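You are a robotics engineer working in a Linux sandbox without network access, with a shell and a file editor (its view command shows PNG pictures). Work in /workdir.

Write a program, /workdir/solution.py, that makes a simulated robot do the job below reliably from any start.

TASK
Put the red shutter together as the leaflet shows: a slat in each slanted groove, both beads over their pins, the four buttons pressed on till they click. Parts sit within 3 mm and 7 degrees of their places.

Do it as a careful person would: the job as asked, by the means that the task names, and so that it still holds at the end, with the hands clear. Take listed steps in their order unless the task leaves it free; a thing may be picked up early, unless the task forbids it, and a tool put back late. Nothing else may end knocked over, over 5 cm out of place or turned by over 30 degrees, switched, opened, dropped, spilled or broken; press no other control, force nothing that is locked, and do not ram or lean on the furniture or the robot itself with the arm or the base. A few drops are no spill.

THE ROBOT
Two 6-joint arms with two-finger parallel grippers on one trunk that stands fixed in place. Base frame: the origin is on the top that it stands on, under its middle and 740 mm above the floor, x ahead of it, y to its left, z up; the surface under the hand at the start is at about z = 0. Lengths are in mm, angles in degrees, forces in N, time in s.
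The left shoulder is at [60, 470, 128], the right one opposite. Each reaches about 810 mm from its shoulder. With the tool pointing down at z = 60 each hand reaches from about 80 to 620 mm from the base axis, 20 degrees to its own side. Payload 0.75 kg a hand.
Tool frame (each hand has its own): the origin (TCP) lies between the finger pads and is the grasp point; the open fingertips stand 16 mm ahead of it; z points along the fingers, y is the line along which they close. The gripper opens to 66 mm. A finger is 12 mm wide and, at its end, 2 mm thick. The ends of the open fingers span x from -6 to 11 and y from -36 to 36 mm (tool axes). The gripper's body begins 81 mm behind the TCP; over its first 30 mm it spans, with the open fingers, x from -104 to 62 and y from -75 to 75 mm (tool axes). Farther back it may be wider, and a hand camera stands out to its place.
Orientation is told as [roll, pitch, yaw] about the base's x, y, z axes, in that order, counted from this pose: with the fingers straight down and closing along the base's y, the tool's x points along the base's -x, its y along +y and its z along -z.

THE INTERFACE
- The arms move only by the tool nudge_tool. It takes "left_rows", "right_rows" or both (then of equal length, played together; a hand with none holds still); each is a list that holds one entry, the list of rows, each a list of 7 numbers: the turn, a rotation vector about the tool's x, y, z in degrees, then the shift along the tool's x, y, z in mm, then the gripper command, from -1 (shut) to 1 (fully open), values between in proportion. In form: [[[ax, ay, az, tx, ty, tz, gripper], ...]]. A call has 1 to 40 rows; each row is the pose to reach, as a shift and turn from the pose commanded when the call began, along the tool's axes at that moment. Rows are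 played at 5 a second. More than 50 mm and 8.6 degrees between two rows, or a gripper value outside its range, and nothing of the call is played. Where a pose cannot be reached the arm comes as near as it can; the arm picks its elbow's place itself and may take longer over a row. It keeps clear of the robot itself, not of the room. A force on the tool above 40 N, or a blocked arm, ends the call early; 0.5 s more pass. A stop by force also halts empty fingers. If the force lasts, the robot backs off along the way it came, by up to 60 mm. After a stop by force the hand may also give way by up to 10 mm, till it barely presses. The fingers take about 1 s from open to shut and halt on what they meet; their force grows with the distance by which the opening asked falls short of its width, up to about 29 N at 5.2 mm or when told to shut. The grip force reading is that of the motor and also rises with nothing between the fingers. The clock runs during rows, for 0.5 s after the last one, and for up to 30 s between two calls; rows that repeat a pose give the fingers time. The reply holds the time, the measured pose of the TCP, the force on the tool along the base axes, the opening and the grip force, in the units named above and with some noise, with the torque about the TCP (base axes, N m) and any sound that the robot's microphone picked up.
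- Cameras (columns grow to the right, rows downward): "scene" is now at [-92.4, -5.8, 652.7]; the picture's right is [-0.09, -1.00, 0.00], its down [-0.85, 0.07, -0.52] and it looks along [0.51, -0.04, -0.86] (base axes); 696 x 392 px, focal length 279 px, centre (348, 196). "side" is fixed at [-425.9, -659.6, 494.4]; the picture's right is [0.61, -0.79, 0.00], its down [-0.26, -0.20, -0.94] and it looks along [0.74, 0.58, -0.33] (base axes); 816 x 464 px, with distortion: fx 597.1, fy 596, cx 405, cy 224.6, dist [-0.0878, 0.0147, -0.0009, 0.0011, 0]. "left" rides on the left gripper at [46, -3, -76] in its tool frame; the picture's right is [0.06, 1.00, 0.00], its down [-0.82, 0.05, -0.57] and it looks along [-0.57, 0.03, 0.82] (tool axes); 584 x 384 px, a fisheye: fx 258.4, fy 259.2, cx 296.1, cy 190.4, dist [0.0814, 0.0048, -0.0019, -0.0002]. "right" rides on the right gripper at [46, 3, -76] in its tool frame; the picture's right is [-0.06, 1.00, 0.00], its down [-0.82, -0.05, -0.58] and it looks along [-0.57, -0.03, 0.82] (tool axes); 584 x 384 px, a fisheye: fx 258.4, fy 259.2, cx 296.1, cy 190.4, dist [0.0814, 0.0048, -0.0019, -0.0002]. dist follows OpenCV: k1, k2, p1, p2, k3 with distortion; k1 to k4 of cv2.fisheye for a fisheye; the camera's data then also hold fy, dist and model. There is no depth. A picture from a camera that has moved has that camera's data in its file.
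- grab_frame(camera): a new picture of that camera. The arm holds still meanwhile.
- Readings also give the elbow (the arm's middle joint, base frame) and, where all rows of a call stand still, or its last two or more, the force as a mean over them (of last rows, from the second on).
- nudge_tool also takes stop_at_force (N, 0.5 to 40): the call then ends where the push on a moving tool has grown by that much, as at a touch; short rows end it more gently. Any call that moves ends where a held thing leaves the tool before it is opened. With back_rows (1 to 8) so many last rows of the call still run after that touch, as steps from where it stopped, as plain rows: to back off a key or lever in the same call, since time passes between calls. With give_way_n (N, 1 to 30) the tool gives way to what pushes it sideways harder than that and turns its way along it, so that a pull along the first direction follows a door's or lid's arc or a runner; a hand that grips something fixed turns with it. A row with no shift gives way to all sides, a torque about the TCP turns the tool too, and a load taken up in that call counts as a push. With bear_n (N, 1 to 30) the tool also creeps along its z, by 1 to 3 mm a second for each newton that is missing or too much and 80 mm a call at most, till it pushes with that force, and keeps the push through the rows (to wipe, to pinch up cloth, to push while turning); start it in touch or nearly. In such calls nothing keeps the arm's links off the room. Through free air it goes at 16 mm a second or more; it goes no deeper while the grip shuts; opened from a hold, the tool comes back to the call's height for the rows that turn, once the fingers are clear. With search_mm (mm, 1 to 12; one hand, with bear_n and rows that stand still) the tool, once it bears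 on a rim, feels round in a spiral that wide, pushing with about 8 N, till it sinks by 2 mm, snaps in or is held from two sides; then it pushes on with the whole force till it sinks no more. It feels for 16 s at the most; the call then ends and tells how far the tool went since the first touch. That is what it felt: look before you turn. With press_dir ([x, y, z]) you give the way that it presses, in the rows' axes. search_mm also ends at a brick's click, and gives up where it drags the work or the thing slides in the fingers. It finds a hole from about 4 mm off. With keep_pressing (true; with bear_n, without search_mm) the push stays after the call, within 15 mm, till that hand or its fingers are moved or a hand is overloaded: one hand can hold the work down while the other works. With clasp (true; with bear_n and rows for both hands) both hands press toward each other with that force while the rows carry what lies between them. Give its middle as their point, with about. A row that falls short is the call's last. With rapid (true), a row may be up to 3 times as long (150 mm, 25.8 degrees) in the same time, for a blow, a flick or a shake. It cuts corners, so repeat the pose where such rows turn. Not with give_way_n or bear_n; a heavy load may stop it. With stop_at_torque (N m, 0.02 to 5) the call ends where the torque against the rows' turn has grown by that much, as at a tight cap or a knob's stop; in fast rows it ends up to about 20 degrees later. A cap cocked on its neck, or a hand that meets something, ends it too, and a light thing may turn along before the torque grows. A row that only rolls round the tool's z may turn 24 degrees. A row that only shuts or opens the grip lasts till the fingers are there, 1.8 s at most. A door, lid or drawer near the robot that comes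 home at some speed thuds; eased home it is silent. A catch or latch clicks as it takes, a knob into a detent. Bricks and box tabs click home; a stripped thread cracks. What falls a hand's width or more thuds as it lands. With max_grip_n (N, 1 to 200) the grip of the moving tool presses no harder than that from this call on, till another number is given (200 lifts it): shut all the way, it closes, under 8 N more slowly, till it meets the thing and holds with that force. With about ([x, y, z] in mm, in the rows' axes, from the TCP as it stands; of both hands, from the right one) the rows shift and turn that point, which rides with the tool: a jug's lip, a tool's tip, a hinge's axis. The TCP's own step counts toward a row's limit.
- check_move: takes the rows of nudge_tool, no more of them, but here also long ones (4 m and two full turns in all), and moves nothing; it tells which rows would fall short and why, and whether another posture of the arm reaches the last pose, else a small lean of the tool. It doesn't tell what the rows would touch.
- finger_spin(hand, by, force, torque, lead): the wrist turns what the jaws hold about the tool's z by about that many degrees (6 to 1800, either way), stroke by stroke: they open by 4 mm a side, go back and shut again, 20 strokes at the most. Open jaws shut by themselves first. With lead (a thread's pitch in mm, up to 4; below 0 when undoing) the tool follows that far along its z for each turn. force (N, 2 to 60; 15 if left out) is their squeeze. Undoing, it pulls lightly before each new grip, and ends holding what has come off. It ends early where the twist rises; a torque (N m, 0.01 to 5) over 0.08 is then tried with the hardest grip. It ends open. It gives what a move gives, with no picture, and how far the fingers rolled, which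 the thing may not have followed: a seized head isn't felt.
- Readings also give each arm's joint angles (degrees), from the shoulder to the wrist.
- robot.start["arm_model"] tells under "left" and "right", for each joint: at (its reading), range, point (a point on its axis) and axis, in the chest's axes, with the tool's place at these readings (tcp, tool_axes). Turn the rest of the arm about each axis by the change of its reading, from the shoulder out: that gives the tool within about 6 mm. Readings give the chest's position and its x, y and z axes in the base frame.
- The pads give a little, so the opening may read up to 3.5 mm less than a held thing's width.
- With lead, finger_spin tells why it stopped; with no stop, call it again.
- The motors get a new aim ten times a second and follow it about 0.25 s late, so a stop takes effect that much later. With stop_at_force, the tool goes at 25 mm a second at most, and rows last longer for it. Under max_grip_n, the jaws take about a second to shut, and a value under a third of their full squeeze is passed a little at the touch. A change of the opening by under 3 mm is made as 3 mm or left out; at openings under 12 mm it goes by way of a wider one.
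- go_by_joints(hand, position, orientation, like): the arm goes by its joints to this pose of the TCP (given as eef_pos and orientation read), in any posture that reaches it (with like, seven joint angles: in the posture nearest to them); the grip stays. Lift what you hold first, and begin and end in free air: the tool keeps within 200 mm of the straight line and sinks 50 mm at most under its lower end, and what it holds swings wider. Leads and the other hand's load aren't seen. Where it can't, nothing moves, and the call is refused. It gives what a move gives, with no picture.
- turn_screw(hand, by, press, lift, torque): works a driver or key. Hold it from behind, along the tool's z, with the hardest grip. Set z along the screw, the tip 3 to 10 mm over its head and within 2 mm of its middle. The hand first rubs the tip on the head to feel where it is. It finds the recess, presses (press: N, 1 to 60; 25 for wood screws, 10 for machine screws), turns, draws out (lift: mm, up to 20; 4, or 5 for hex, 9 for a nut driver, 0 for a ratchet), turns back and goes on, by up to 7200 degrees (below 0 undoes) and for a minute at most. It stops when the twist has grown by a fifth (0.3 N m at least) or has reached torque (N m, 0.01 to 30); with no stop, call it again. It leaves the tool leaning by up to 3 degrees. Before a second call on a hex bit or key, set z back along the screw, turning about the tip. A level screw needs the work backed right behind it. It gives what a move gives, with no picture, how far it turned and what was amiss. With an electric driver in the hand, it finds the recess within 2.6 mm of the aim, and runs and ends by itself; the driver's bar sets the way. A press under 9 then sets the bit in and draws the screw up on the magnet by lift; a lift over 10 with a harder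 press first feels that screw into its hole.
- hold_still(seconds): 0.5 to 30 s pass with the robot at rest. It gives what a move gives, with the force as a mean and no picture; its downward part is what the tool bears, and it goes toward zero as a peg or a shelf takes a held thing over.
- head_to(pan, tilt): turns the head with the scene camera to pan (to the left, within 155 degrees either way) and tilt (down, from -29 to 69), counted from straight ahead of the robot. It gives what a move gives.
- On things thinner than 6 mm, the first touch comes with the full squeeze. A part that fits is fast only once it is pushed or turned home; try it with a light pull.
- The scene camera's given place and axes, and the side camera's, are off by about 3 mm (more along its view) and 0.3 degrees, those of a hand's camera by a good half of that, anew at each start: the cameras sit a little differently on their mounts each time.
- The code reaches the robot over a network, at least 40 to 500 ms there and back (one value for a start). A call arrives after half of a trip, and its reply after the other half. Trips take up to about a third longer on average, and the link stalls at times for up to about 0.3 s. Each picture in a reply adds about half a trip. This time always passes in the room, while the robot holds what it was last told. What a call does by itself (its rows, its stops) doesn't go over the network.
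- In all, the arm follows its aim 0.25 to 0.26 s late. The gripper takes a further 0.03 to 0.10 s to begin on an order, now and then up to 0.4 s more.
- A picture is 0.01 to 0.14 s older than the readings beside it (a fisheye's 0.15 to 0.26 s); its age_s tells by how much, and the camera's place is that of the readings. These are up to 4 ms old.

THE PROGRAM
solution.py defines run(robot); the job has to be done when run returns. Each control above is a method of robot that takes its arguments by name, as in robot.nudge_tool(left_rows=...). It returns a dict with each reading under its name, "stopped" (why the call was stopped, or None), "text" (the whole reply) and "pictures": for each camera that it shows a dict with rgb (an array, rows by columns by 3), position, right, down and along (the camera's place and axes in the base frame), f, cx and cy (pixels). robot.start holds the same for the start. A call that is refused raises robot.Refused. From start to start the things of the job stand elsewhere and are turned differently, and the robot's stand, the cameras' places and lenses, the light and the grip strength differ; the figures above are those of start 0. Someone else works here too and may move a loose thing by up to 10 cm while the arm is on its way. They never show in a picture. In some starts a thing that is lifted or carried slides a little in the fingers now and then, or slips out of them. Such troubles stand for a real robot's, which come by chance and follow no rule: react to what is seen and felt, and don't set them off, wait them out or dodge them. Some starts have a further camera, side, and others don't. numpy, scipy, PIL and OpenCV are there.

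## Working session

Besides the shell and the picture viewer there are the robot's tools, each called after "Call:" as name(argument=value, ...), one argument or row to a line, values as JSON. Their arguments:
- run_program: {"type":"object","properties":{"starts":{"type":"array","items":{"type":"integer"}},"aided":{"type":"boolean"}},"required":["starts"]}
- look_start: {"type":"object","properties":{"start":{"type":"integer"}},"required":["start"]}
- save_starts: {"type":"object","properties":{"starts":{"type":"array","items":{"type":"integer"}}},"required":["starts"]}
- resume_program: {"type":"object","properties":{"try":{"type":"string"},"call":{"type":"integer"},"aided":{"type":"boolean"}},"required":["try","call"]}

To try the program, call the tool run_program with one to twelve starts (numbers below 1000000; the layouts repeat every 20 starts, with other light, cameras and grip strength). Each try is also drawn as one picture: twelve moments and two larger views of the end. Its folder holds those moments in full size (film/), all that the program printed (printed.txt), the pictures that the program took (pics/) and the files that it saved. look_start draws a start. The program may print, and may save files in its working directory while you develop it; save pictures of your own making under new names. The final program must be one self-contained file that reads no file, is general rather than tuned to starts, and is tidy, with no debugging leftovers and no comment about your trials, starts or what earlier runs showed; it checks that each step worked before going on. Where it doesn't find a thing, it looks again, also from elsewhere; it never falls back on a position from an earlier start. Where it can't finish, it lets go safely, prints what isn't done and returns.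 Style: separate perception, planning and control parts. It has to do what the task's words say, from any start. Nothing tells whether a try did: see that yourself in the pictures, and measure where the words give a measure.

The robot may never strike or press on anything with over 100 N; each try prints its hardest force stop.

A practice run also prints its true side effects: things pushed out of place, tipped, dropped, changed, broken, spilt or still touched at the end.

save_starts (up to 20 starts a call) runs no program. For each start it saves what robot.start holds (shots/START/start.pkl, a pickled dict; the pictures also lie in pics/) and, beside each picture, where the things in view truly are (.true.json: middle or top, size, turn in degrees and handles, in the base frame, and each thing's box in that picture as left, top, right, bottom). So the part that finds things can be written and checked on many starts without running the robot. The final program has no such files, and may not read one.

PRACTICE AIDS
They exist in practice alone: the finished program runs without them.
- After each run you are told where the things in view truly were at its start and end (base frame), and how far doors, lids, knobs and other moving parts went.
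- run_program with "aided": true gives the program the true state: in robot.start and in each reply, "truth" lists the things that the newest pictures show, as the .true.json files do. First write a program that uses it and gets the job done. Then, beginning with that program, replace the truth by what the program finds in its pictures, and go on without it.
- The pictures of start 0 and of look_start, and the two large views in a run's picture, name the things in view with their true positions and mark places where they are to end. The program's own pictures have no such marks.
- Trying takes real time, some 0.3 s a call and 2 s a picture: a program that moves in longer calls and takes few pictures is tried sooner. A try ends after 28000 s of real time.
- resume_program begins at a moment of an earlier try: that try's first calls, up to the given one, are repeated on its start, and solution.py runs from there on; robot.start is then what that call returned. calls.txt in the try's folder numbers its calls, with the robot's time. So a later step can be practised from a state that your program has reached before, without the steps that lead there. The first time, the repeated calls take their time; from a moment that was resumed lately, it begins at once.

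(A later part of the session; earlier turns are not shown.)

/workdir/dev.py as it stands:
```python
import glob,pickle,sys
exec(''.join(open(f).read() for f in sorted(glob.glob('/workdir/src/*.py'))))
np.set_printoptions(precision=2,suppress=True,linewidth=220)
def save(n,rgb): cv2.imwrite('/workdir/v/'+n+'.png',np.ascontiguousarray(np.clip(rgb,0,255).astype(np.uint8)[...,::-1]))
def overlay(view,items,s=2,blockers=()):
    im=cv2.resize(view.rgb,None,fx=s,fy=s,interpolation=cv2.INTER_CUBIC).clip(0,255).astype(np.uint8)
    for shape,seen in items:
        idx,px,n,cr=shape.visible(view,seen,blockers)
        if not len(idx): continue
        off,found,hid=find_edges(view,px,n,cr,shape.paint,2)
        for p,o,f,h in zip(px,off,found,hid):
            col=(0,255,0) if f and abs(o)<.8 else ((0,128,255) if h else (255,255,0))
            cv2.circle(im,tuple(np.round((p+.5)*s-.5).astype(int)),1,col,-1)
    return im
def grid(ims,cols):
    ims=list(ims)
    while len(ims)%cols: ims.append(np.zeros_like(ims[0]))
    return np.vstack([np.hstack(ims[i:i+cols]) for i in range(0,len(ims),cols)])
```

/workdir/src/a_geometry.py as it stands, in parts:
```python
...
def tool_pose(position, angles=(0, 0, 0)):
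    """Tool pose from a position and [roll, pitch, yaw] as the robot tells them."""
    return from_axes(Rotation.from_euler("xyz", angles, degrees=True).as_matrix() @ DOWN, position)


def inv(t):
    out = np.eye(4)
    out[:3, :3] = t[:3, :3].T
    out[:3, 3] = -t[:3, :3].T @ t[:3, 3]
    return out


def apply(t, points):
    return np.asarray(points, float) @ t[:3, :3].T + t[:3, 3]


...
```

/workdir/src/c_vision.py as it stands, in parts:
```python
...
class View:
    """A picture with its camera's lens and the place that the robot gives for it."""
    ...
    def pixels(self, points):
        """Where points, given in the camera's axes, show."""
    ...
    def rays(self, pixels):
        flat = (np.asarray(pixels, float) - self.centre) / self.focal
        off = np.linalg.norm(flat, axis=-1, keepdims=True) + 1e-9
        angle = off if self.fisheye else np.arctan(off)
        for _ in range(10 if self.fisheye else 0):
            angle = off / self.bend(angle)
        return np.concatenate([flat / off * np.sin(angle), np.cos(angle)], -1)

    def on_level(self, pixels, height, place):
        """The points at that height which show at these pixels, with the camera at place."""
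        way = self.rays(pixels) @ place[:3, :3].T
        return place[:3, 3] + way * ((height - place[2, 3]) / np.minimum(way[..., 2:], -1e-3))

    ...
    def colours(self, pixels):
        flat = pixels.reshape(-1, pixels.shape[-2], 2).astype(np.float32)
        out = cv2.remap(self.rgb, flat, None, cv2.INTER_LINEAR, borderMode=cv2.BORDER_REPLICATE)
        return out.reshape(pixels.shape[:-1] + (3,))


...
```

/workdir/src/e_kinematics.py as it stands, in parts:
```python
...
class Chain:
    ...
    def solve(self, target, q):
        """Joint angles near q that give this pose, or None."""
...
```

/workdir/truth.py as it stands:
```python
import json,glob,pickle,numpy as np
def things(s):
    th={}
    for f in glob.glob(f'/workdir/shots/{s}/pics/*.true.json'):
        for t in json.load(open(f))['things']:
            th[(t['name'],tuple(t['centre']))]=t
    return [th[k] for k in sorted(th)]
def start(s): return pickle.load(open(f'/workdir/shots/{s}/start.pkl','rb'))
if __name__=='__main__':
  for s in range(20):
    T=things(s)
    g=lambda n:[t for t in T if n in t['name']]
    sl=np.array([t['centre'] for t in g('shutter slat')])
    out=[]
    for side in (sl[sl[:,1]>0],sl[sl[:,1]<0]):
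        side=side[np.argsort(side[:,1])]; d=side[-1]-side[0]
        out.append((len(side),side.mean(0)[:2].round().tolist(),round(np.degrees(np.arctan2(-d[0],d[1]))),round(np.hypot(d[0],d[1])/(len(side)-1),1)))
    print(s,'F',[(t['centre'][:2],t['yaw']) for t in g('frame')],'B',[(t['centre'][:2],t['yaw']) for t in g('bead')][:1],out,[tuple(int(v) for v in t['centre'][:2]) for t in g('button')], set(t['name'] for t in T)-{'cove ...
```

View /workdir/start0/pics/000_scene.png

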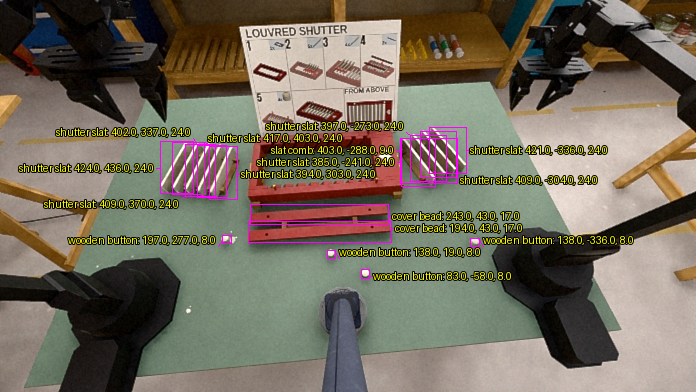

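View /workdir/start0/pics/000_side.png

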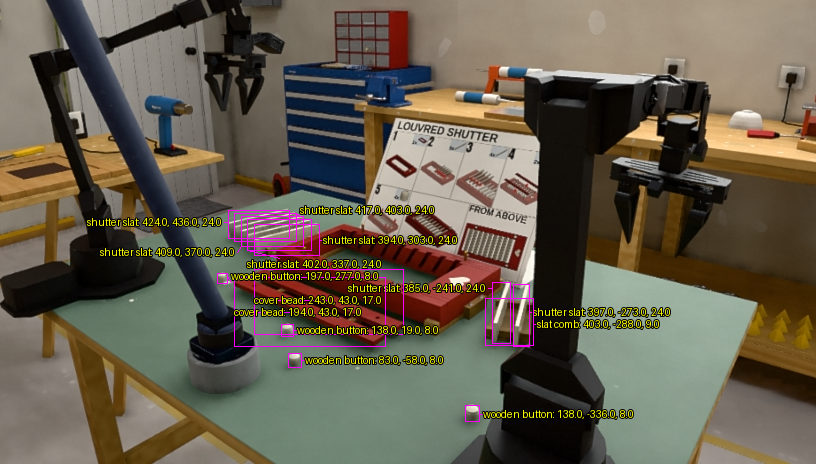

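View /workdir/start0/pics/000_left.png

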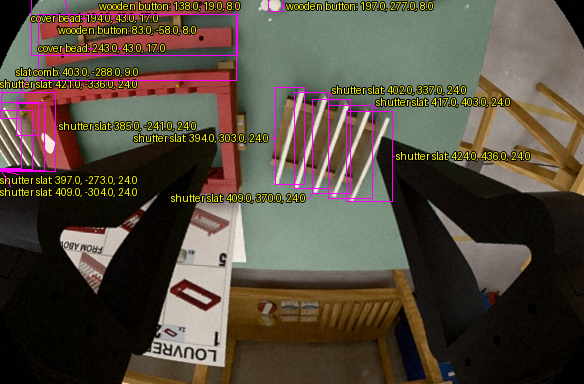

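```bash
cd /workdir && python3 truth.py && cat t3.py exp1.py && ls runs runs/003_start0/pics v && python3 -c "
from truth import *
for t in things(0): print(t)
" | cut -c1-400 | head -30
```

```text
0 F [] B [([194.0, 43.0], -90.0)] [(5, [409.0, 370.0], -13, np.float64(34.1)), (4, [403.0, -288.0], 21, np.float64(33.9))] [(83, -58), (138, -336), (138, 19), (197, 277)] {'slat comb'}
1 F [([390.0, -80.0], -90.0)] B [([204.0, -100.0], -92.0)] [(5, [372.0, 245.0], 19, np.float64(33.9)), (4, [329.0, -399.0], -6, np.float64(34.2))] [(71, -303), (98, -47), (188, 369), (191, -504)] set()
2 F [([340.0, -30.0], -90.0)] B [([121.0, -34.0], -81.0)] [(5, [330.0, 305.0], -7, np.float64(34.0)), (4, [244.0, -334.0], 4, np.float64(34.1))] [(17, -168), (123, 290), (213, -436), (349, 457)] set()
3 F [([390.0, -80.0], -90.0)] B [([179.0, -95.0], -92.0)] [(5, [383.0, 285.0], 17, np.float64(33.9)), (4, [356.0, -408.0], -27, np.float64(34.0))] [(115, -169), (121, 32), (183, -450), (185, 156)] set()
4 F [([390.0, -80.0], -90.0)] B [([198.0, -80.0], -90.0)] [(5, [444.0, 260.0], -11, np.float64(33.8)), (4, [446.0, -400.0], 0, np.float64(34.0))] [(115, 49), (159, -32), (249, -345), (317, -383)] set()
5 F [([290.0, -80.0], -90.0)] B [([91.0, -102.0], -89.0)] [(5, [253.0, 259.0], -15, np.float64(33.8)), (4, [284.0, -432.0], 15, np.float64(34.2))] [(-38, -97), (117, -369), (117, 274), (248, -316)] set()
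6 F [([390.0, -80.0], -90.0)] B [([189.0, -63.0], -89.0)] [(5, [328.0, 288.0], -11, np.float64(34.2)), (4, [378.0, -376.0], 8, np.float64(34.0))] [(144, 372), (145, 77), (149, -349), (270, -386)] set()
7 F [] B [([151.0, 5.0], -93.0)] [(5, [369.0, 342.0], -11, np.float64(33.9)), (4, [388.0, -384.0], -26, np.float64(34.1))] [(61, -284), (71, 45), (190, 406), (212, -283)] {'slat comb'}
8 F [([390.0, 20.0], -90.0)] B [([202.0, -100.0], -88.0)] [(5, [340.0, 393.0], -22, np.float64(33.9)), (4, [444.0, -316.0], 19, np.float64(33.8))] [(130, 303), (153, -317), (257, 178), (267, 252)] set()
9 F [([340.0, -30.0], -90.0)] B [([156.0, -66.0], -91.0)] [(5, [379.0, 311.0], 6, np.float64(33.9)), (4, [449.0, -360.0], 29, np.float64(33.9))] [(73, -91), (83, 126), (221, 281), (248, -359)] set()
10 F [([340.0, -30.0], -90.0)] B [([139.0, -5.0], -94.0)] [(5, [400.0, 303.0], 7, np.float64(34.0)), (4, [414.0, -373.0], -5, np.float64(34.1))] [(75, -266), (77, -140), (138, 288), (199, 289)] set()
11 F [([390.0, -80.0], -90.0)] B [([203.0, -96.0], -90.0)] [(5, [435.0, 267.0], 20, np.float64(34.0)), (4, [398.0, -380.0], -9, np.float64(34.1))] [(189, 166), (209, 228), (267, -520), (267, -415)] set()
12 F [([390.0, -80.0], -90.0)] B [([205.0, -125.0], -92.0)] [(5, [292.0, 238.0], 8, np.float64(34.0)), (4, [384.0, -402.0], 38, np.float64(33.9))] [(119, -261), (192, -338), (263, 403), (461, 287)] set()
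13 F [([390.0, -30.0], -90.0)] B [([187.0, -88.0], -97.0)] [(5, [312.0, 288.0], -3, np.float64(34.1)), (4, [462.0, -372.0], -5, np.float64(33.8))] [(115, -365), (186, 282), (253, -312), (291, 452)] set()
14 F [] B [([190.0, 82.0], -94.0)] [(5, [264.0, 377.0], -5, np.float64(34.1)), (4, [376.0, -297.0], -6, np.float64(34.2))] [(102, 230), (250, -177), (258, -399), (431, 422)] {'slat comb'}
15 F [([390.0, -80.0], -90.0)] B [([157.0, -99.0], -95.0)] [(5, [296.0, 236.0], -5, np.float64(33.9)), (4, [432.0, -416.0], 4, np.float64(34.1))] [(243, 411), (253, -540), (271, -334), (330, 392)] set()
16 F [] B [([156.0, -26.0], -85.0)] [(5, [450.0, 340.0], -1, np.float64(33.8)), (4, [352.0, -288.0], -4, np.float64(34.1))] [(125, -303), (140, 206), (264, 454), (460, -400)] {'slat comb'}
17 F [([390.0, -80.0], -90.0)] B [([169.0, -105.0], -91.0)] [(5, [476.0, 275.0], 11, np.float64(34.1)), (4, [436.0, -421.0], -35, np.float64(34.0))] [(192, -313), (248, -401), (249, 100), (283, 404)] set()
18 F [([390.0, -80.0], -90.0)] B [([205.0, -110.0], -92.0)] [(5, [370.0, 234.0], -10, np.float64(34.0)), (4, [493.0, -406.0], 3, np.float64(34.1))] [(152, 160), (191, 388), (247, -470), (291, -430)] set()
19 F [([390.0, 20.0], -90.0)] B [([190.0, -22.0], -91.0)] [(5, [348.0, 348.0], 35, np.float64(33.7)), (4, [255.0, -314.0], 18, np.float64(34.0))] [(78, 219), (88, -90), (190, 254), (440, -281)] set()
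from dev import *
import truth
from scipy.optimize import least_squares
st=truth.start(0)
obs=pickle.load(open('v/obs3.pkl','rb'))+pickle.load(open('v/obs4.pkl','rb'))[::60]
for side in ('right','left'):
    ch=Chain(st['arm_model'][side],pose((0,0,128)))
    O=[o for o in obs if o[0]==side and o[5]>.75]
    mount=inv(tool_pose(st[side+'_eef_pos'],st[side+'_orientation']))@View(st['pictures'][side]).place
    Q=[ch.solve(o[2]@inv(mount),np.array(o[1][side+'_joint angles'])[JOINTS]) for o in O]
    Ld=[ch.loads(q) for q in Q]
    def pred(x,q,l): return ch.forward(q+x[:6]+x[6:12]*l)@mount@pose(x[12:15],x[15:18])
    def res(x,show=False):
        r=[]
        for o,q,l in zip(O,Q,Ld):
            D=inv(pred(x,q,l))@o[3]; e=np.r_[D[:3,3],turn_of(D)]
            if show: print(gap(pred(x,q,l),o[3]),l[1:5])
            r.append(np.linalg.solve(np.linalg.cholesky(o[6]+np.diag([.1]*3+[.03]*3)**2),e))
        return np.r_[np.concatenate(r),x/np.r_[[2]*6,[1,.5,.5,2,2,2],[2]*3,[.3]*3]]
    r=least_squares(res,np.zeros(18)); print(side,r.x.reshape(3,6),np.sqrt(np.mean(r.fun**2))); res(r.x,True)
def run(robot):
    log=[]
    L=Arm(robot,'left',log); R=Arm(robot,'right',log)
    def shot(a,p,rpy):
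        a.go(pose(p,rpy)); a.snap(); print(a.name,p,rpy,a.r[a.name+'_eef_pos'],a.r[a.name+'_orientation'],a.r[a.name+'_joint angles'])
    L.go(pose([300,420,260]))
    R.go(pose([380,-300,230]))
    for p,rpy in [([380,-288,120],(0,0,20)),([400,-130,160],(0,0,0)),([400,0,160],(0,0,0)),([400,-100,110],(0,0,0)),([400,0,110],(0,0,0)),
        ([330,-60,110],(0,20,0)),([330,-30,110],(0,-20,0)),([390,-60,110],(35,0,0)),([390,40,110],(35,0,0)),([390,120,110],(35,0,0)),([390,-20,120],(0,0,60)),([390,-60,120],(0,0,90)),([430,-80,110],(0,0,0)),([430,-80,190],(0,-30,0)),([400,20,230],(0,-40,0)),
        ([230,-100,120],(0,0,0)),([230,-100,70],(0,0,0)),([138,-200,100],(0,0,90)),([83,-58,60],(0,0,90)),([83,-58,160],(0,0,90))]:
        shot(R,p,rpy)
    R.go(pose([300,-400,230]))
    for p,rpy in [([400,370,130],(0,0,-13)),([400,370,80],(0,0,-13)),([400,300,130],(0,0,-60)),([400,150,160],(0,0,0)),([400,150,110],(0,0,0)),([330,150,110],(0,20,0)),([390,120,120],(0,0,-70)),([450,130,110],(0,0,0)),([420,100,200],(0,-35,0)),([300,300,230],(0,0,0))]:
        shot(L,p,rpy)
    L.snap('scene')
    pickle.dump(log,open('log.pkl','wb'))
runs:
002_start1
003_start0
004_start0
005_start0
006_start0
007_start0
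007_start3

runs/003_start0/pics:
000_left.json
000_left.png
000_right.json
000_right.png
000_scene.json
000_scene.png
000_side.json
000_side.png
006_right.json
006_right.png
010_right.json
010_right.png
013_right.json
013_right.png
017_right.json
017_right.png
021_right.json
021_right.png
024_right.json
024_right.png
028_right.json
028_right.png
032_right.json
032_right.png
035_right.json
035_right.png
039_right.json
039_right.png
043_right.json
043_right.png
046_right.json
046_right.png
050_right.json
050_right.png
054_right.json
054_right.png
057_right.json
057_right.png
061_right.json
061_right.png
064_right.json
064_right.png
069_right.json
069_right.png
072_right.json
072_right.png
076_right.json
076_right.png
081_left.json
081_left.png
085_left.json
085_left.png
089_left.json
089_left.png
092_left.json
092_left.png
096_left.json
096_left.png
099_left.json
099_left.png
103_left.json
103_left.png
107_left.json
107_left.png
110_left.json
110_left.png
114_left.json
114_left.png
116_scene.json
116_scene.png

v:
a.png
b.png
ba.pkl
m0.png
m1.png
m2.png
m3.png
obs3.pkl
obs4.pkl
z.png
{'name': 'cover bead', 'centre': [194.0, 43.0, 17.0], 'size': [350.0, 27.0, 9.0], 'yaw': -90.0, 'tilt': 0, 'foot_top_z': [12.0, 21.0], 'box': [31, -22, 237, 55]}
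{'name': 'cover bead', 'centre': [243.0, 43.0, 17.0], 'size': [350.0, 27.0, 9.0], 'yaw': -90.0, 'tilt': 0, 'foot_top_z': [12.0, 21.0], 'box': [38, 14, 236, 80]}
{'name': 'shutter slat', 'centre': [385.0, -241.0, 24.0], 'size': [36.0, 158.0, 7.0], 'yaw': -90.0, 'tilt': 90, 'foot_top_z': [6.0, 42.0], 'box': [-3, 92, 55, 171]}
{'name': 'shutter slat', 'centre': [394.0, 303.0, 24.0], 'size': [36.0, 158.0, 7.0], 'yaw': -90.0, 'tilt': 90, 'foot_top_z': [6.0, 42.0], 'box': [275, 87, 304, 184]}
{'name': 'shutter slat', 'centre': [397.0, -273.0, 24.0], 'size': [36.0, 158.0, 7.0], 'yaw': -90.0, 'tilt': 90, 'foot_top_z': [6.0, 42.0], 'box': [-8, 102, 44, 170]}
{'name': 'shutter slat', 'centre': [402.0, 337.0, 24.0], 'size': [36.0, 158.0, 7.0], 'yaw': -90.0, 'tilt': 90, 'foot_top_z': [6.0, 42.0], 'box': [294, 92, 328, 188]}
{'name': 'shutter slat', 'centre': [409.0, -304.0, 24.0], 'size': [36.0, 158.0, 7.0], 'yaw': -90.0, 'tilt': 90, 'foot_top_z': [6.0, 42.0], 'box': [-12, 110, 32, 169]}
{'name': 'shutter slat', 'centre': [409.0, 370.0, 24.0], 'size': [36.0, 158.0, 7.0], 'yaw': -90.0, 'tilt': 90, 'foot_top_z': [6.0, 42.0], 'box': [312, 99, 350, 193]}
{'name': 'shutter slat', 'centre': [417.0, 403.0, 24.0], 'size': [36.0, 158.0, 7.0], 'yaw': -90.0, 'tilt': 90, 'foot_top_z': [6.0, 42.0], 'box': [328, 105, 372, 198]}
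{'name': 'shutter slat', 'centre': [421.0, -336.0, 24.0], 'size': [36.0, 158.0, 7.0], 'yaw': -90.0, 'tilt': 90, 'foot_top_z': [6.0, 42.0], 'box': [-17, 118, 21, 168]}
{'name': 'shutter slat', 'centre': [424.0, 436.0, 24.0], 'size': [36.0, 158.0, 7.0], 'yaw': -90.0, 'tilt': 90, 'foot_top_z': [6.0, 42.0], 'box': [346, 111, 392, 201]}
{'name': 'slat comb', 'centre': [403.0, -288.0, 9.0], 'size': [136.0, 120.0, 18.0], 'yaw': -69.0, 'tilt': 0, 'foot_top_z': [0.0, 18.0], 'box': [16, 103, 38, 135]}
{'name': 'wooden button', 'centre': [83.0, -58.0, 8.0], 'size': [18.0, 18.0, 16.0], 'yaw': -146.0, 'tilt': 0, 'foot_top_z': [0.0, 16.0], 'box': [58, -54, 82, -30]}
{'name': 'wooden button', 'centre': [138.0, -336.0, 8.0], 'size': [18.0, 18.0, 16.0], 'yaw': -172.0, 'tilt': 0, 'foot_top_z': [0.0, 16.0]}
{'name': 'wooden button', 'centre': [138.0, 19.0, 8.0], 'size': [18.0, 18.0, 16.0], 'yaw': -72.0, 'tilt': 0, 'foot_top_z': [0.0, 16.0], 'box': [99, -29, 120, -10]}
{'name': 'wooden button', 'centre': [197.0, 277.0, 8.0], 'size': [18.0, 18.0, 16.0], 'yaw': 110.0, 'tilt': 0, 'foot_top_z': [0.0, 16.0], 'box': [268, -3, 282, 11]}
```

```bash
cd /workdir && cat sheet.py plot.py && python3 sheet.py v/a.png 3 1 runs/003_start0/pics/0{06,17,21,32,35,43,54,57,61,64,69,72}_right.png
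```

```text
import sys,cv2,glob,numpy as np
def sheet(files,out,cols=3,scale=1.0,label=True):
    ims=[]
    for f in files:
        i=cv2.imread(f) if isinstance(f,str) else f
        i=cv2.resize(i,None,fx=scale,fy=scale,interpolation=cv2.INTER_CUBIC if scale>1 else cv2.INTER_AREA)
        if isinstance(f,str) and label: cv2.putText(i,f.split('/')[-1][:-4],(4,14),0,0.45,(0,255,255),1)
        ims.append(i)
    h=max(i.shape[0] for i in ims); w=max(i.shape[1] for i in ims)
    ims=[np.pad(i,((0,h-i.shape[0]),(0,w-i.shape[1]),(0,0))) for i in ims]
    while len(ims)%cols: ims.append(np.zeros_like(ims[0]))
    cv2.imwrite(out,np.vstack([np.hstack(ims[i:i+cols]) for i in range(0,len(ims),cols)]))
if __name__=='__main__':
    sheet(sys.argv[4:],sys.argv[1],int(sys.argv[2]),float(sys.argv[3]))
import cv2,numpy as np
COL=[(200,60,0),(0,130,255),(0,160,0),(0,0,220),(160,0,160),(80,80,80),(160,160,0)]
def plot(series,title='',w=400,h=280):
    im=np.full((h,w,3),255,np.uint8)
    S=[(np.asarray(x,float),np.asarray(y,float)) for x,y in series]
    x0,x1=min(s[0].min() for s in S),max(s[0].max() for s in S); y0,y1=min(s[1].min() for s in S),max(s[1].max() for s in S)
    x1+=1e-6;y1+=1e-6
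    fx=lambda x:(45+(x-x0)/(x1-x0)*(w-55)); fy=lambda y:(h-20-(y-y0)/(y1-y0)*(h-40))
    def ticks(a,b):
        st=10**np.floor(np.log10((b-a)/3)); st*= 5 if (b-a)/st>20 else 2 if (b-a)/st>9 else 1
        return np.arange(np.ceil(a/st)*st,b,st)
    for t in ticks(x0,x1): cv2.line(im,(int(fx(t)),20),(int(fx(t)),h-20),(225,)*3); cv2.putText(im,'%.4g'%round(t,5),(int(fx(t))-8,h-6),0,.35,(0,0,0))
    for t in ticks(y0,y1): cv2.line(im,(45,int(fy(t))),(w-10,int(fy(t))),(225,)*3); cv2.putText(im,'%.4g'%round(t,5),(2,int(fy(t))+4),0,.35,(0,0,0))
    for k,(x,y) in enumerate(S):
        p=np.c_[fx(x),fy(y)].round().astype(np.int32); cv2.polylines(im,[p],False,COL[k%7],1,cv2.LINE_AA)
        if len(p)<60:
            for q in p: cv2.circle(im,tuple(int(v) for v in q),2,COL[k%7],-1)
    cv2.putText(im,title,(50,14),0,.45,(0,0,0)); return im
def cols(A,title='',**k):
    A=np.asarray(A); return plot([(np.arange(len(A)),A[:,i]) for i in range(A.shape[1])],title,**k)
def out(ims,c,name='a'):
    while len(ims)%c: ims.append(np.full_like(ims[0],255))
    cv2.imwrite(f'/workdir/v/{name}.png',np.vstack([np.hstack(ims[i:i+c]) for i in range(0,len(ims),c)]))
```

View /workdir/v/a.png

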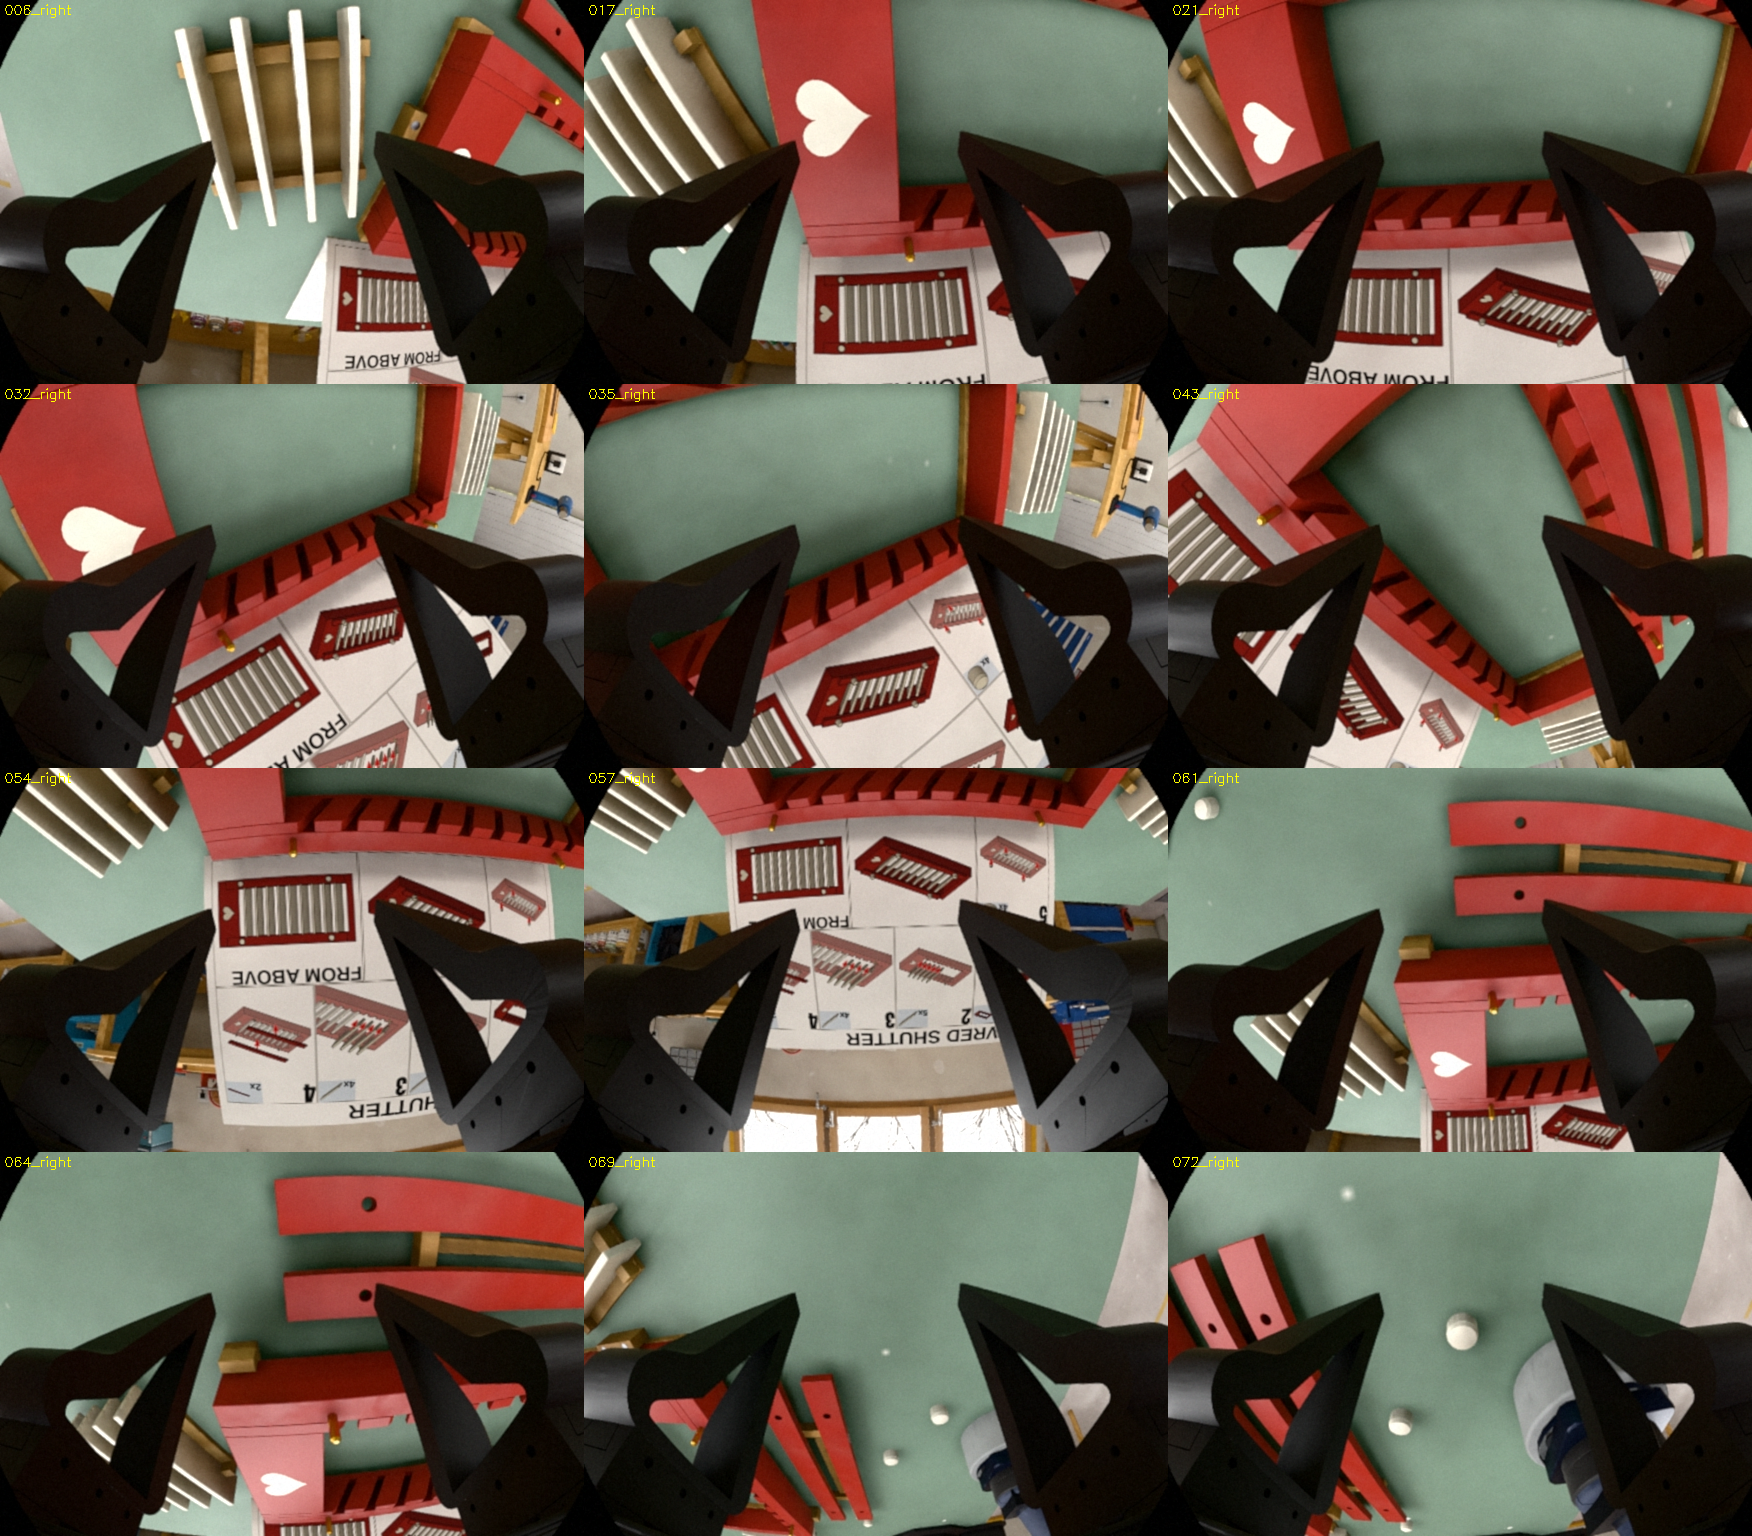

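```bash
cd /workdir && cat t1.py && cat > t7.py <<'E'
from dev import *
import truth
st=truth.start(0)
print({k:(v if k!='pictures' and k!='text' else None) for k,v in st.items() if k in('arm_model',)})
ims=[]
for c,box in (('scene',(220,10,420,150)),('side',(340,100,560,310))):
    v=View(st['pictures'][c]); x0,y0,x1,y1=box
    im=cv2.resize(np.asarray(st['pictures'][c]['rgb'])[y0:y1,x0:x1],None,fx=4,fy=4,interpolation=cv2.INTER_CUBIC)
    ims.append(np.pad(im,((0,840-im.shape[0]),(0,0),(0,0))))
save('a',np.hstack(ims))
E
python3 t7.py
```

```text
from dev import *
import time
F=pose((390,20,0))
log=pickle.load(open('runs/003_start0/log.pkl','rb'))
pics=[l for l in log if l[0]=='pic']
ims=[];out=[]
for i,l in enumerate(pics[:-1]):
    v=View(l[4]); t=time.time()
    f=fit_shape(v,FRAME_SHAPE,inv(v.place)@F,[6,6,6,4,4,4],(30,22,15,10,6,4,3,2))
    C=F@inv(f.seen)
    print(i,f.count,round(f.share,2),gap(v.place,C),np.sqrt(np.diag(f.covariance)),round(time.time()-t,2))
    ims.append(overlay(v,[(FRAME_SHAPE,f.seen)],1.25)); out.append((l[1],l[3],v.place,C,f.count,f.share,f.covariance))
save('a',grid([ims[i] for i in (4,6,8,11)],2)); pickle.dump(out,open('v/obs3.pkl','wb'))
{'arm_model': {'left': {'at': [36.14, -10.88, 0.0, 81.64, 0.14, 109.98, 36.02], 'range': [[-175.0, 175.0], [-104.0, 70.0], [0.0, 0.0], [2.0, 178.0], [-175.0, 175.0], [-105.0, 126.0], [-175.0, 175.0]], 'point': [[60.0, 470.0, -48.0], [60.0, 470.0, 0.0], [60.0, 470.0, 0.0], [61.5, 468.9, 305.9], [214.0, 357.6, 371.8], [290.2, 301.9, 404.8], [289.0, 302.5, 300.0]], 'axis': [[0.0, 0.0, -1.0], [0.5897, 0.8076, 0.0], [0.0, 0.0, 0.0], [0.5897, 0.8076, 0.0], [-0.7625, 0.5568, -0.3296], [0.5903, 0.8072, -0.0023], [0.0117, -0.0057, 0.9999]], 'slides': [False, False, False, False, False, False, False], 'tcp': [288.0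, 303.0, 205.0], 'tool_axes': [[-0.9999, 0.0019, 0.0109], [0.002, 1.0, 0.0057], [-0.0109, 0.0057, -0.9999]]}, 'right': {'at': [0.03, -3.78, 0.0, 99.16, -0.18, 85.46, -0.02], 'range': [[-175.0, 175.0], [-104.0, 70.0], [0.0, 0.0], [2.0, 178.0], [-175.0, 175.0], [-105.0, 126.0], [-175.0, 175.0]], 'point': [[60.0, -470.0, -48.0], [60.0, -470.0, 0.0], [60.0, -470.0, 0.0], [99.6, -470.0, 303.3], [298.7, -469.9, 284.6], [398.3, -469.8, 275.2], [396.8, -470.1, 170.5]], 'axis': [[0.0, 0.0, 1.0], [-0.0006, 1.0, 0.0], [0.0, 0.0, 0.0], [-0.0006, 1.0, 0.0], [0.9956, 0.0006, -0.0937], [-0.0009, 1.0, -0.0032], [-0.0145, -0.0032, -0.9999]], 'slides': [False, False, False, False, False, False, False], 'tcp': [395.5, -470.5, 75.5], 'tool_axes': [[-0.9999, -0.0004, 0.0137], [-0.0005, 1.0, -0.0032], [-0.0137, -0.0032, -0.9999]]}}}
```

View /workdir/v/a.png

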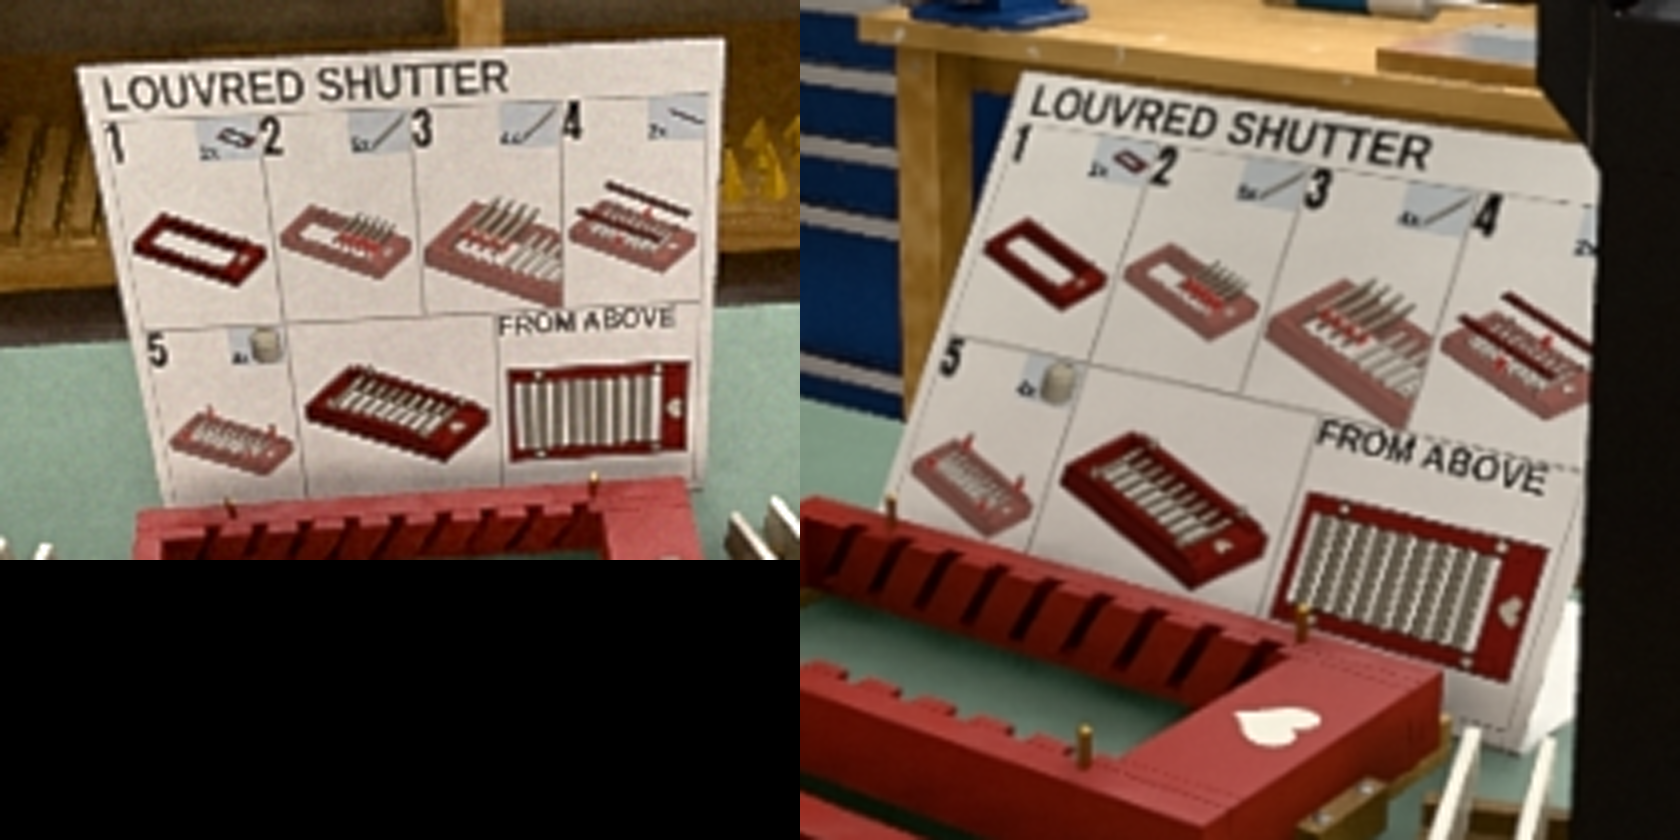

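```bash
cd /workdir && cat > t7.py <<'E'
from dev import *
import truth
st=truth.start(0)
S=View(st['pictures']['scene']);D=View(st['pictures']['side'])
def tri(obs):
    A=np.zeros((3,3));b=np.zeros(3)
    for v,p in obs:
        d=v.place[:3,:3]@v.rays(np.array(p,float)); M=np.eye(3)-np.outer(d,d); A+=M;b+=M@v.place[:3,3]
    return np.linalg.solve(A,b)
s=lambda x,y:(220+x/4-.5,10+y/4-.5); d=lambda x,y:(340+(x-800)/4-.5,100+y/4-.5)
tl=tri([(S,s(78,65)),(D,d(1024,70))]);br=tri([(S,s(702,490)),(D,d(1521,752))]);print(tl,br,S.on_level(np.array(s(724,38)),tl[2],S.place))
ims=[]
for k in range(20):
    st=truth.start(k); v=View(st['pictures']['scene'])
    fr=[t for t in truth.things(k) if 'frame' in t['name']]
    c=np.array(fr[0]['centre'][:2]+[0]) if fr else np.array([390,20,0.])
    P=np.array([[tl[0],tl[1],tl[2]],[tl[0],br[1],tl[2]],[br[0],br[1],0],[br[0],tl[1],0]])-[390,20,0]+c
    im=np.array(st['pictures']['scene']['rgb']).copy(); px=v.pixels(apply(inv(v.place),P))
    cv2.polylines(im,[px.round().astype(np.int32)],True,(255,0,255)); cv2.putText(im,str(k),(160,20),0,.6,(255,255,0),2)
    ims.append(im[:260,150:550])
save('a',grid(ims,5))
E
python3 t7.py
```

```text
[658.28 205.99 268.89] [ 512.33 -206.67    7.55] [ 658.94 -208.3   268.89]
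```

View /workdir/v/a.png

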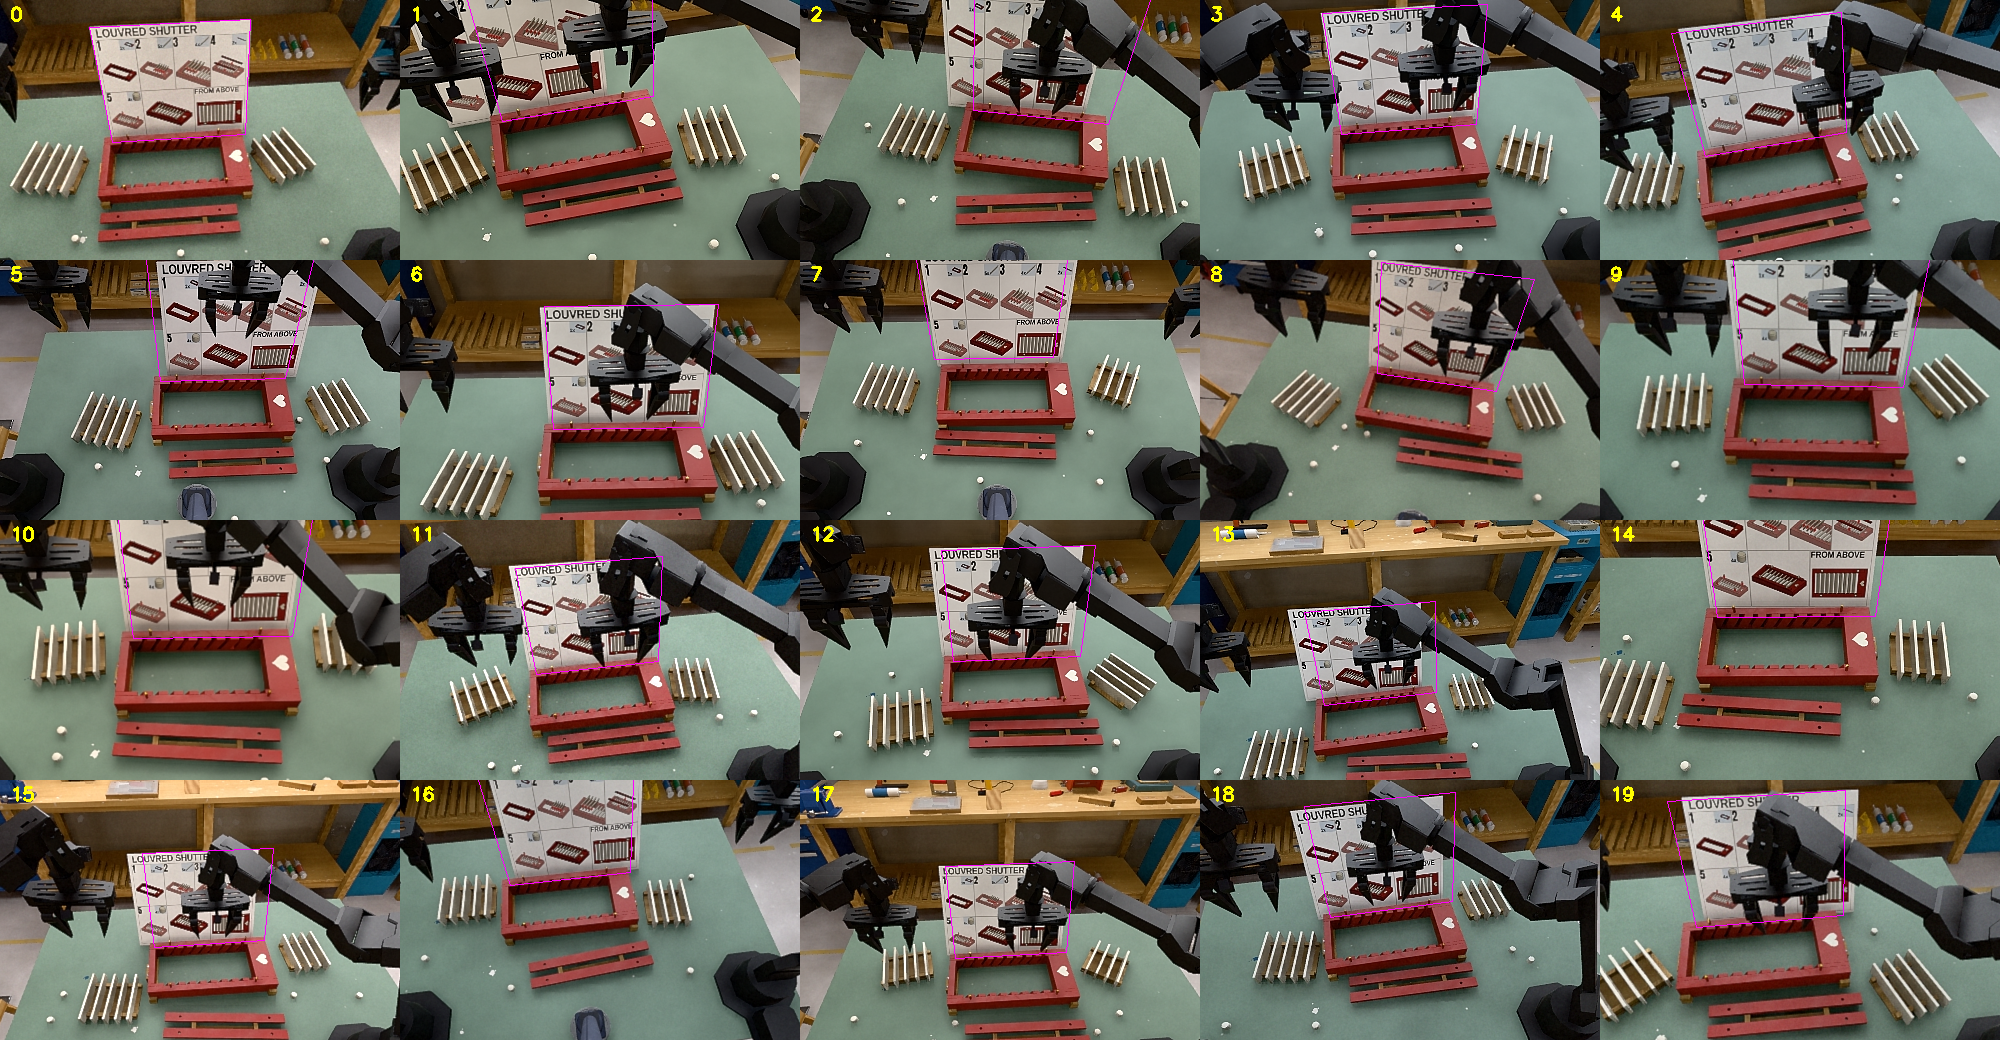

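```bash
cd /workdir && cat > t7.py <<'E'
from dev import *
import truth
ims=[]
def rect(k,cam,side,plane,x=0):
    st=truth.start(k)
    if cam not in st['pictures']: return
    v=View(st['pictures'][cam]); T=tool_pose(st[side+'_eef_pos'],st[side+'_orientation'])
    a,b=np.meshgrid(np.arange(-110,110,.5),np.arange(-200,40,.5))
    P=np.stack([0*a+x,a,b],-1) if plane=='y' else np.stack([a,0*a+x,b],-1)
    px=v.pixels(apply(inv(v.place)@T,P)); im=(v.colours(px)/255)**.55*255
    im=im.astype(np.uint8).copy()
    for g in range(-100,110,20): cv2.line(im,((g+110)*2,0),((g+110)*2,6 if g else 480),(255,255,0)); cv2.putText(im,str(g),((g+110)*2-8,18),0,.3,(255,255,0))
    for g in range(-200,40,20): cv2.line(im,(0,(g+200)*2),(440,(g+200)*2),(255,255,0) if g==0 else (120,120,0)); cv2.putText(im,str(g),(2,(g+200)*2-2),0,.3,(255,255,0))
    eye=apply(inv(T),v.place[:3,3]); cv2.putText(im,f'{k} {cam} {side} {plane} {eye.round()}',(30,470),0,.45,(255,0,255))
    ims.append(im)
rect(9,'scene','right','y');rect(10,'scene','right','y');rect(5,'scene','right','y');rect(0,'side','right','y')
for k in range(20):
    st=truth.start(k)
    if 'side' in st['pictures']: print(k,st['pictures']['side']['position'])
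for k in (1,2,3,4,5,6,7,8,9,10,11,12): 
    if len(ims)<8: rect(k,'side','right','x',-34)
save('a',grid(ims,4))
E
python3 t7.py
```

```text
0 [-425.9 -659.6  494.4]
1 [ 803.7 -778.8  408.1]
2 [ 595.6 -847.2  351.8]
3 [ 424.4 -932.3  490.2]
4 [ -61.3 -894.7  554.9]
5 [-383.8  657.   562. ]
6 [-129.6 -858.9  485.9]
7 [-692.9 -862.7  725.7]
8 [-412.5 -655.1  467.3]
9 [624.5 849.2 452.8]
10 [-150.8 -217.7 1087.9]
11 [-488.5  837.   701.7]
12 [-314.2 -761.   576.8]
13 [ 57.4 995.  349.7]
14 [  70.6 -917.4  461.8]
15 [-216.5 -907.8  457.1]
16 [110.2 942.9 444.1]
17 [ 71.5 914.2 352.5]
18 [-191.9 -854.7  543.5]
19 [762.9 681.  551.6]
```

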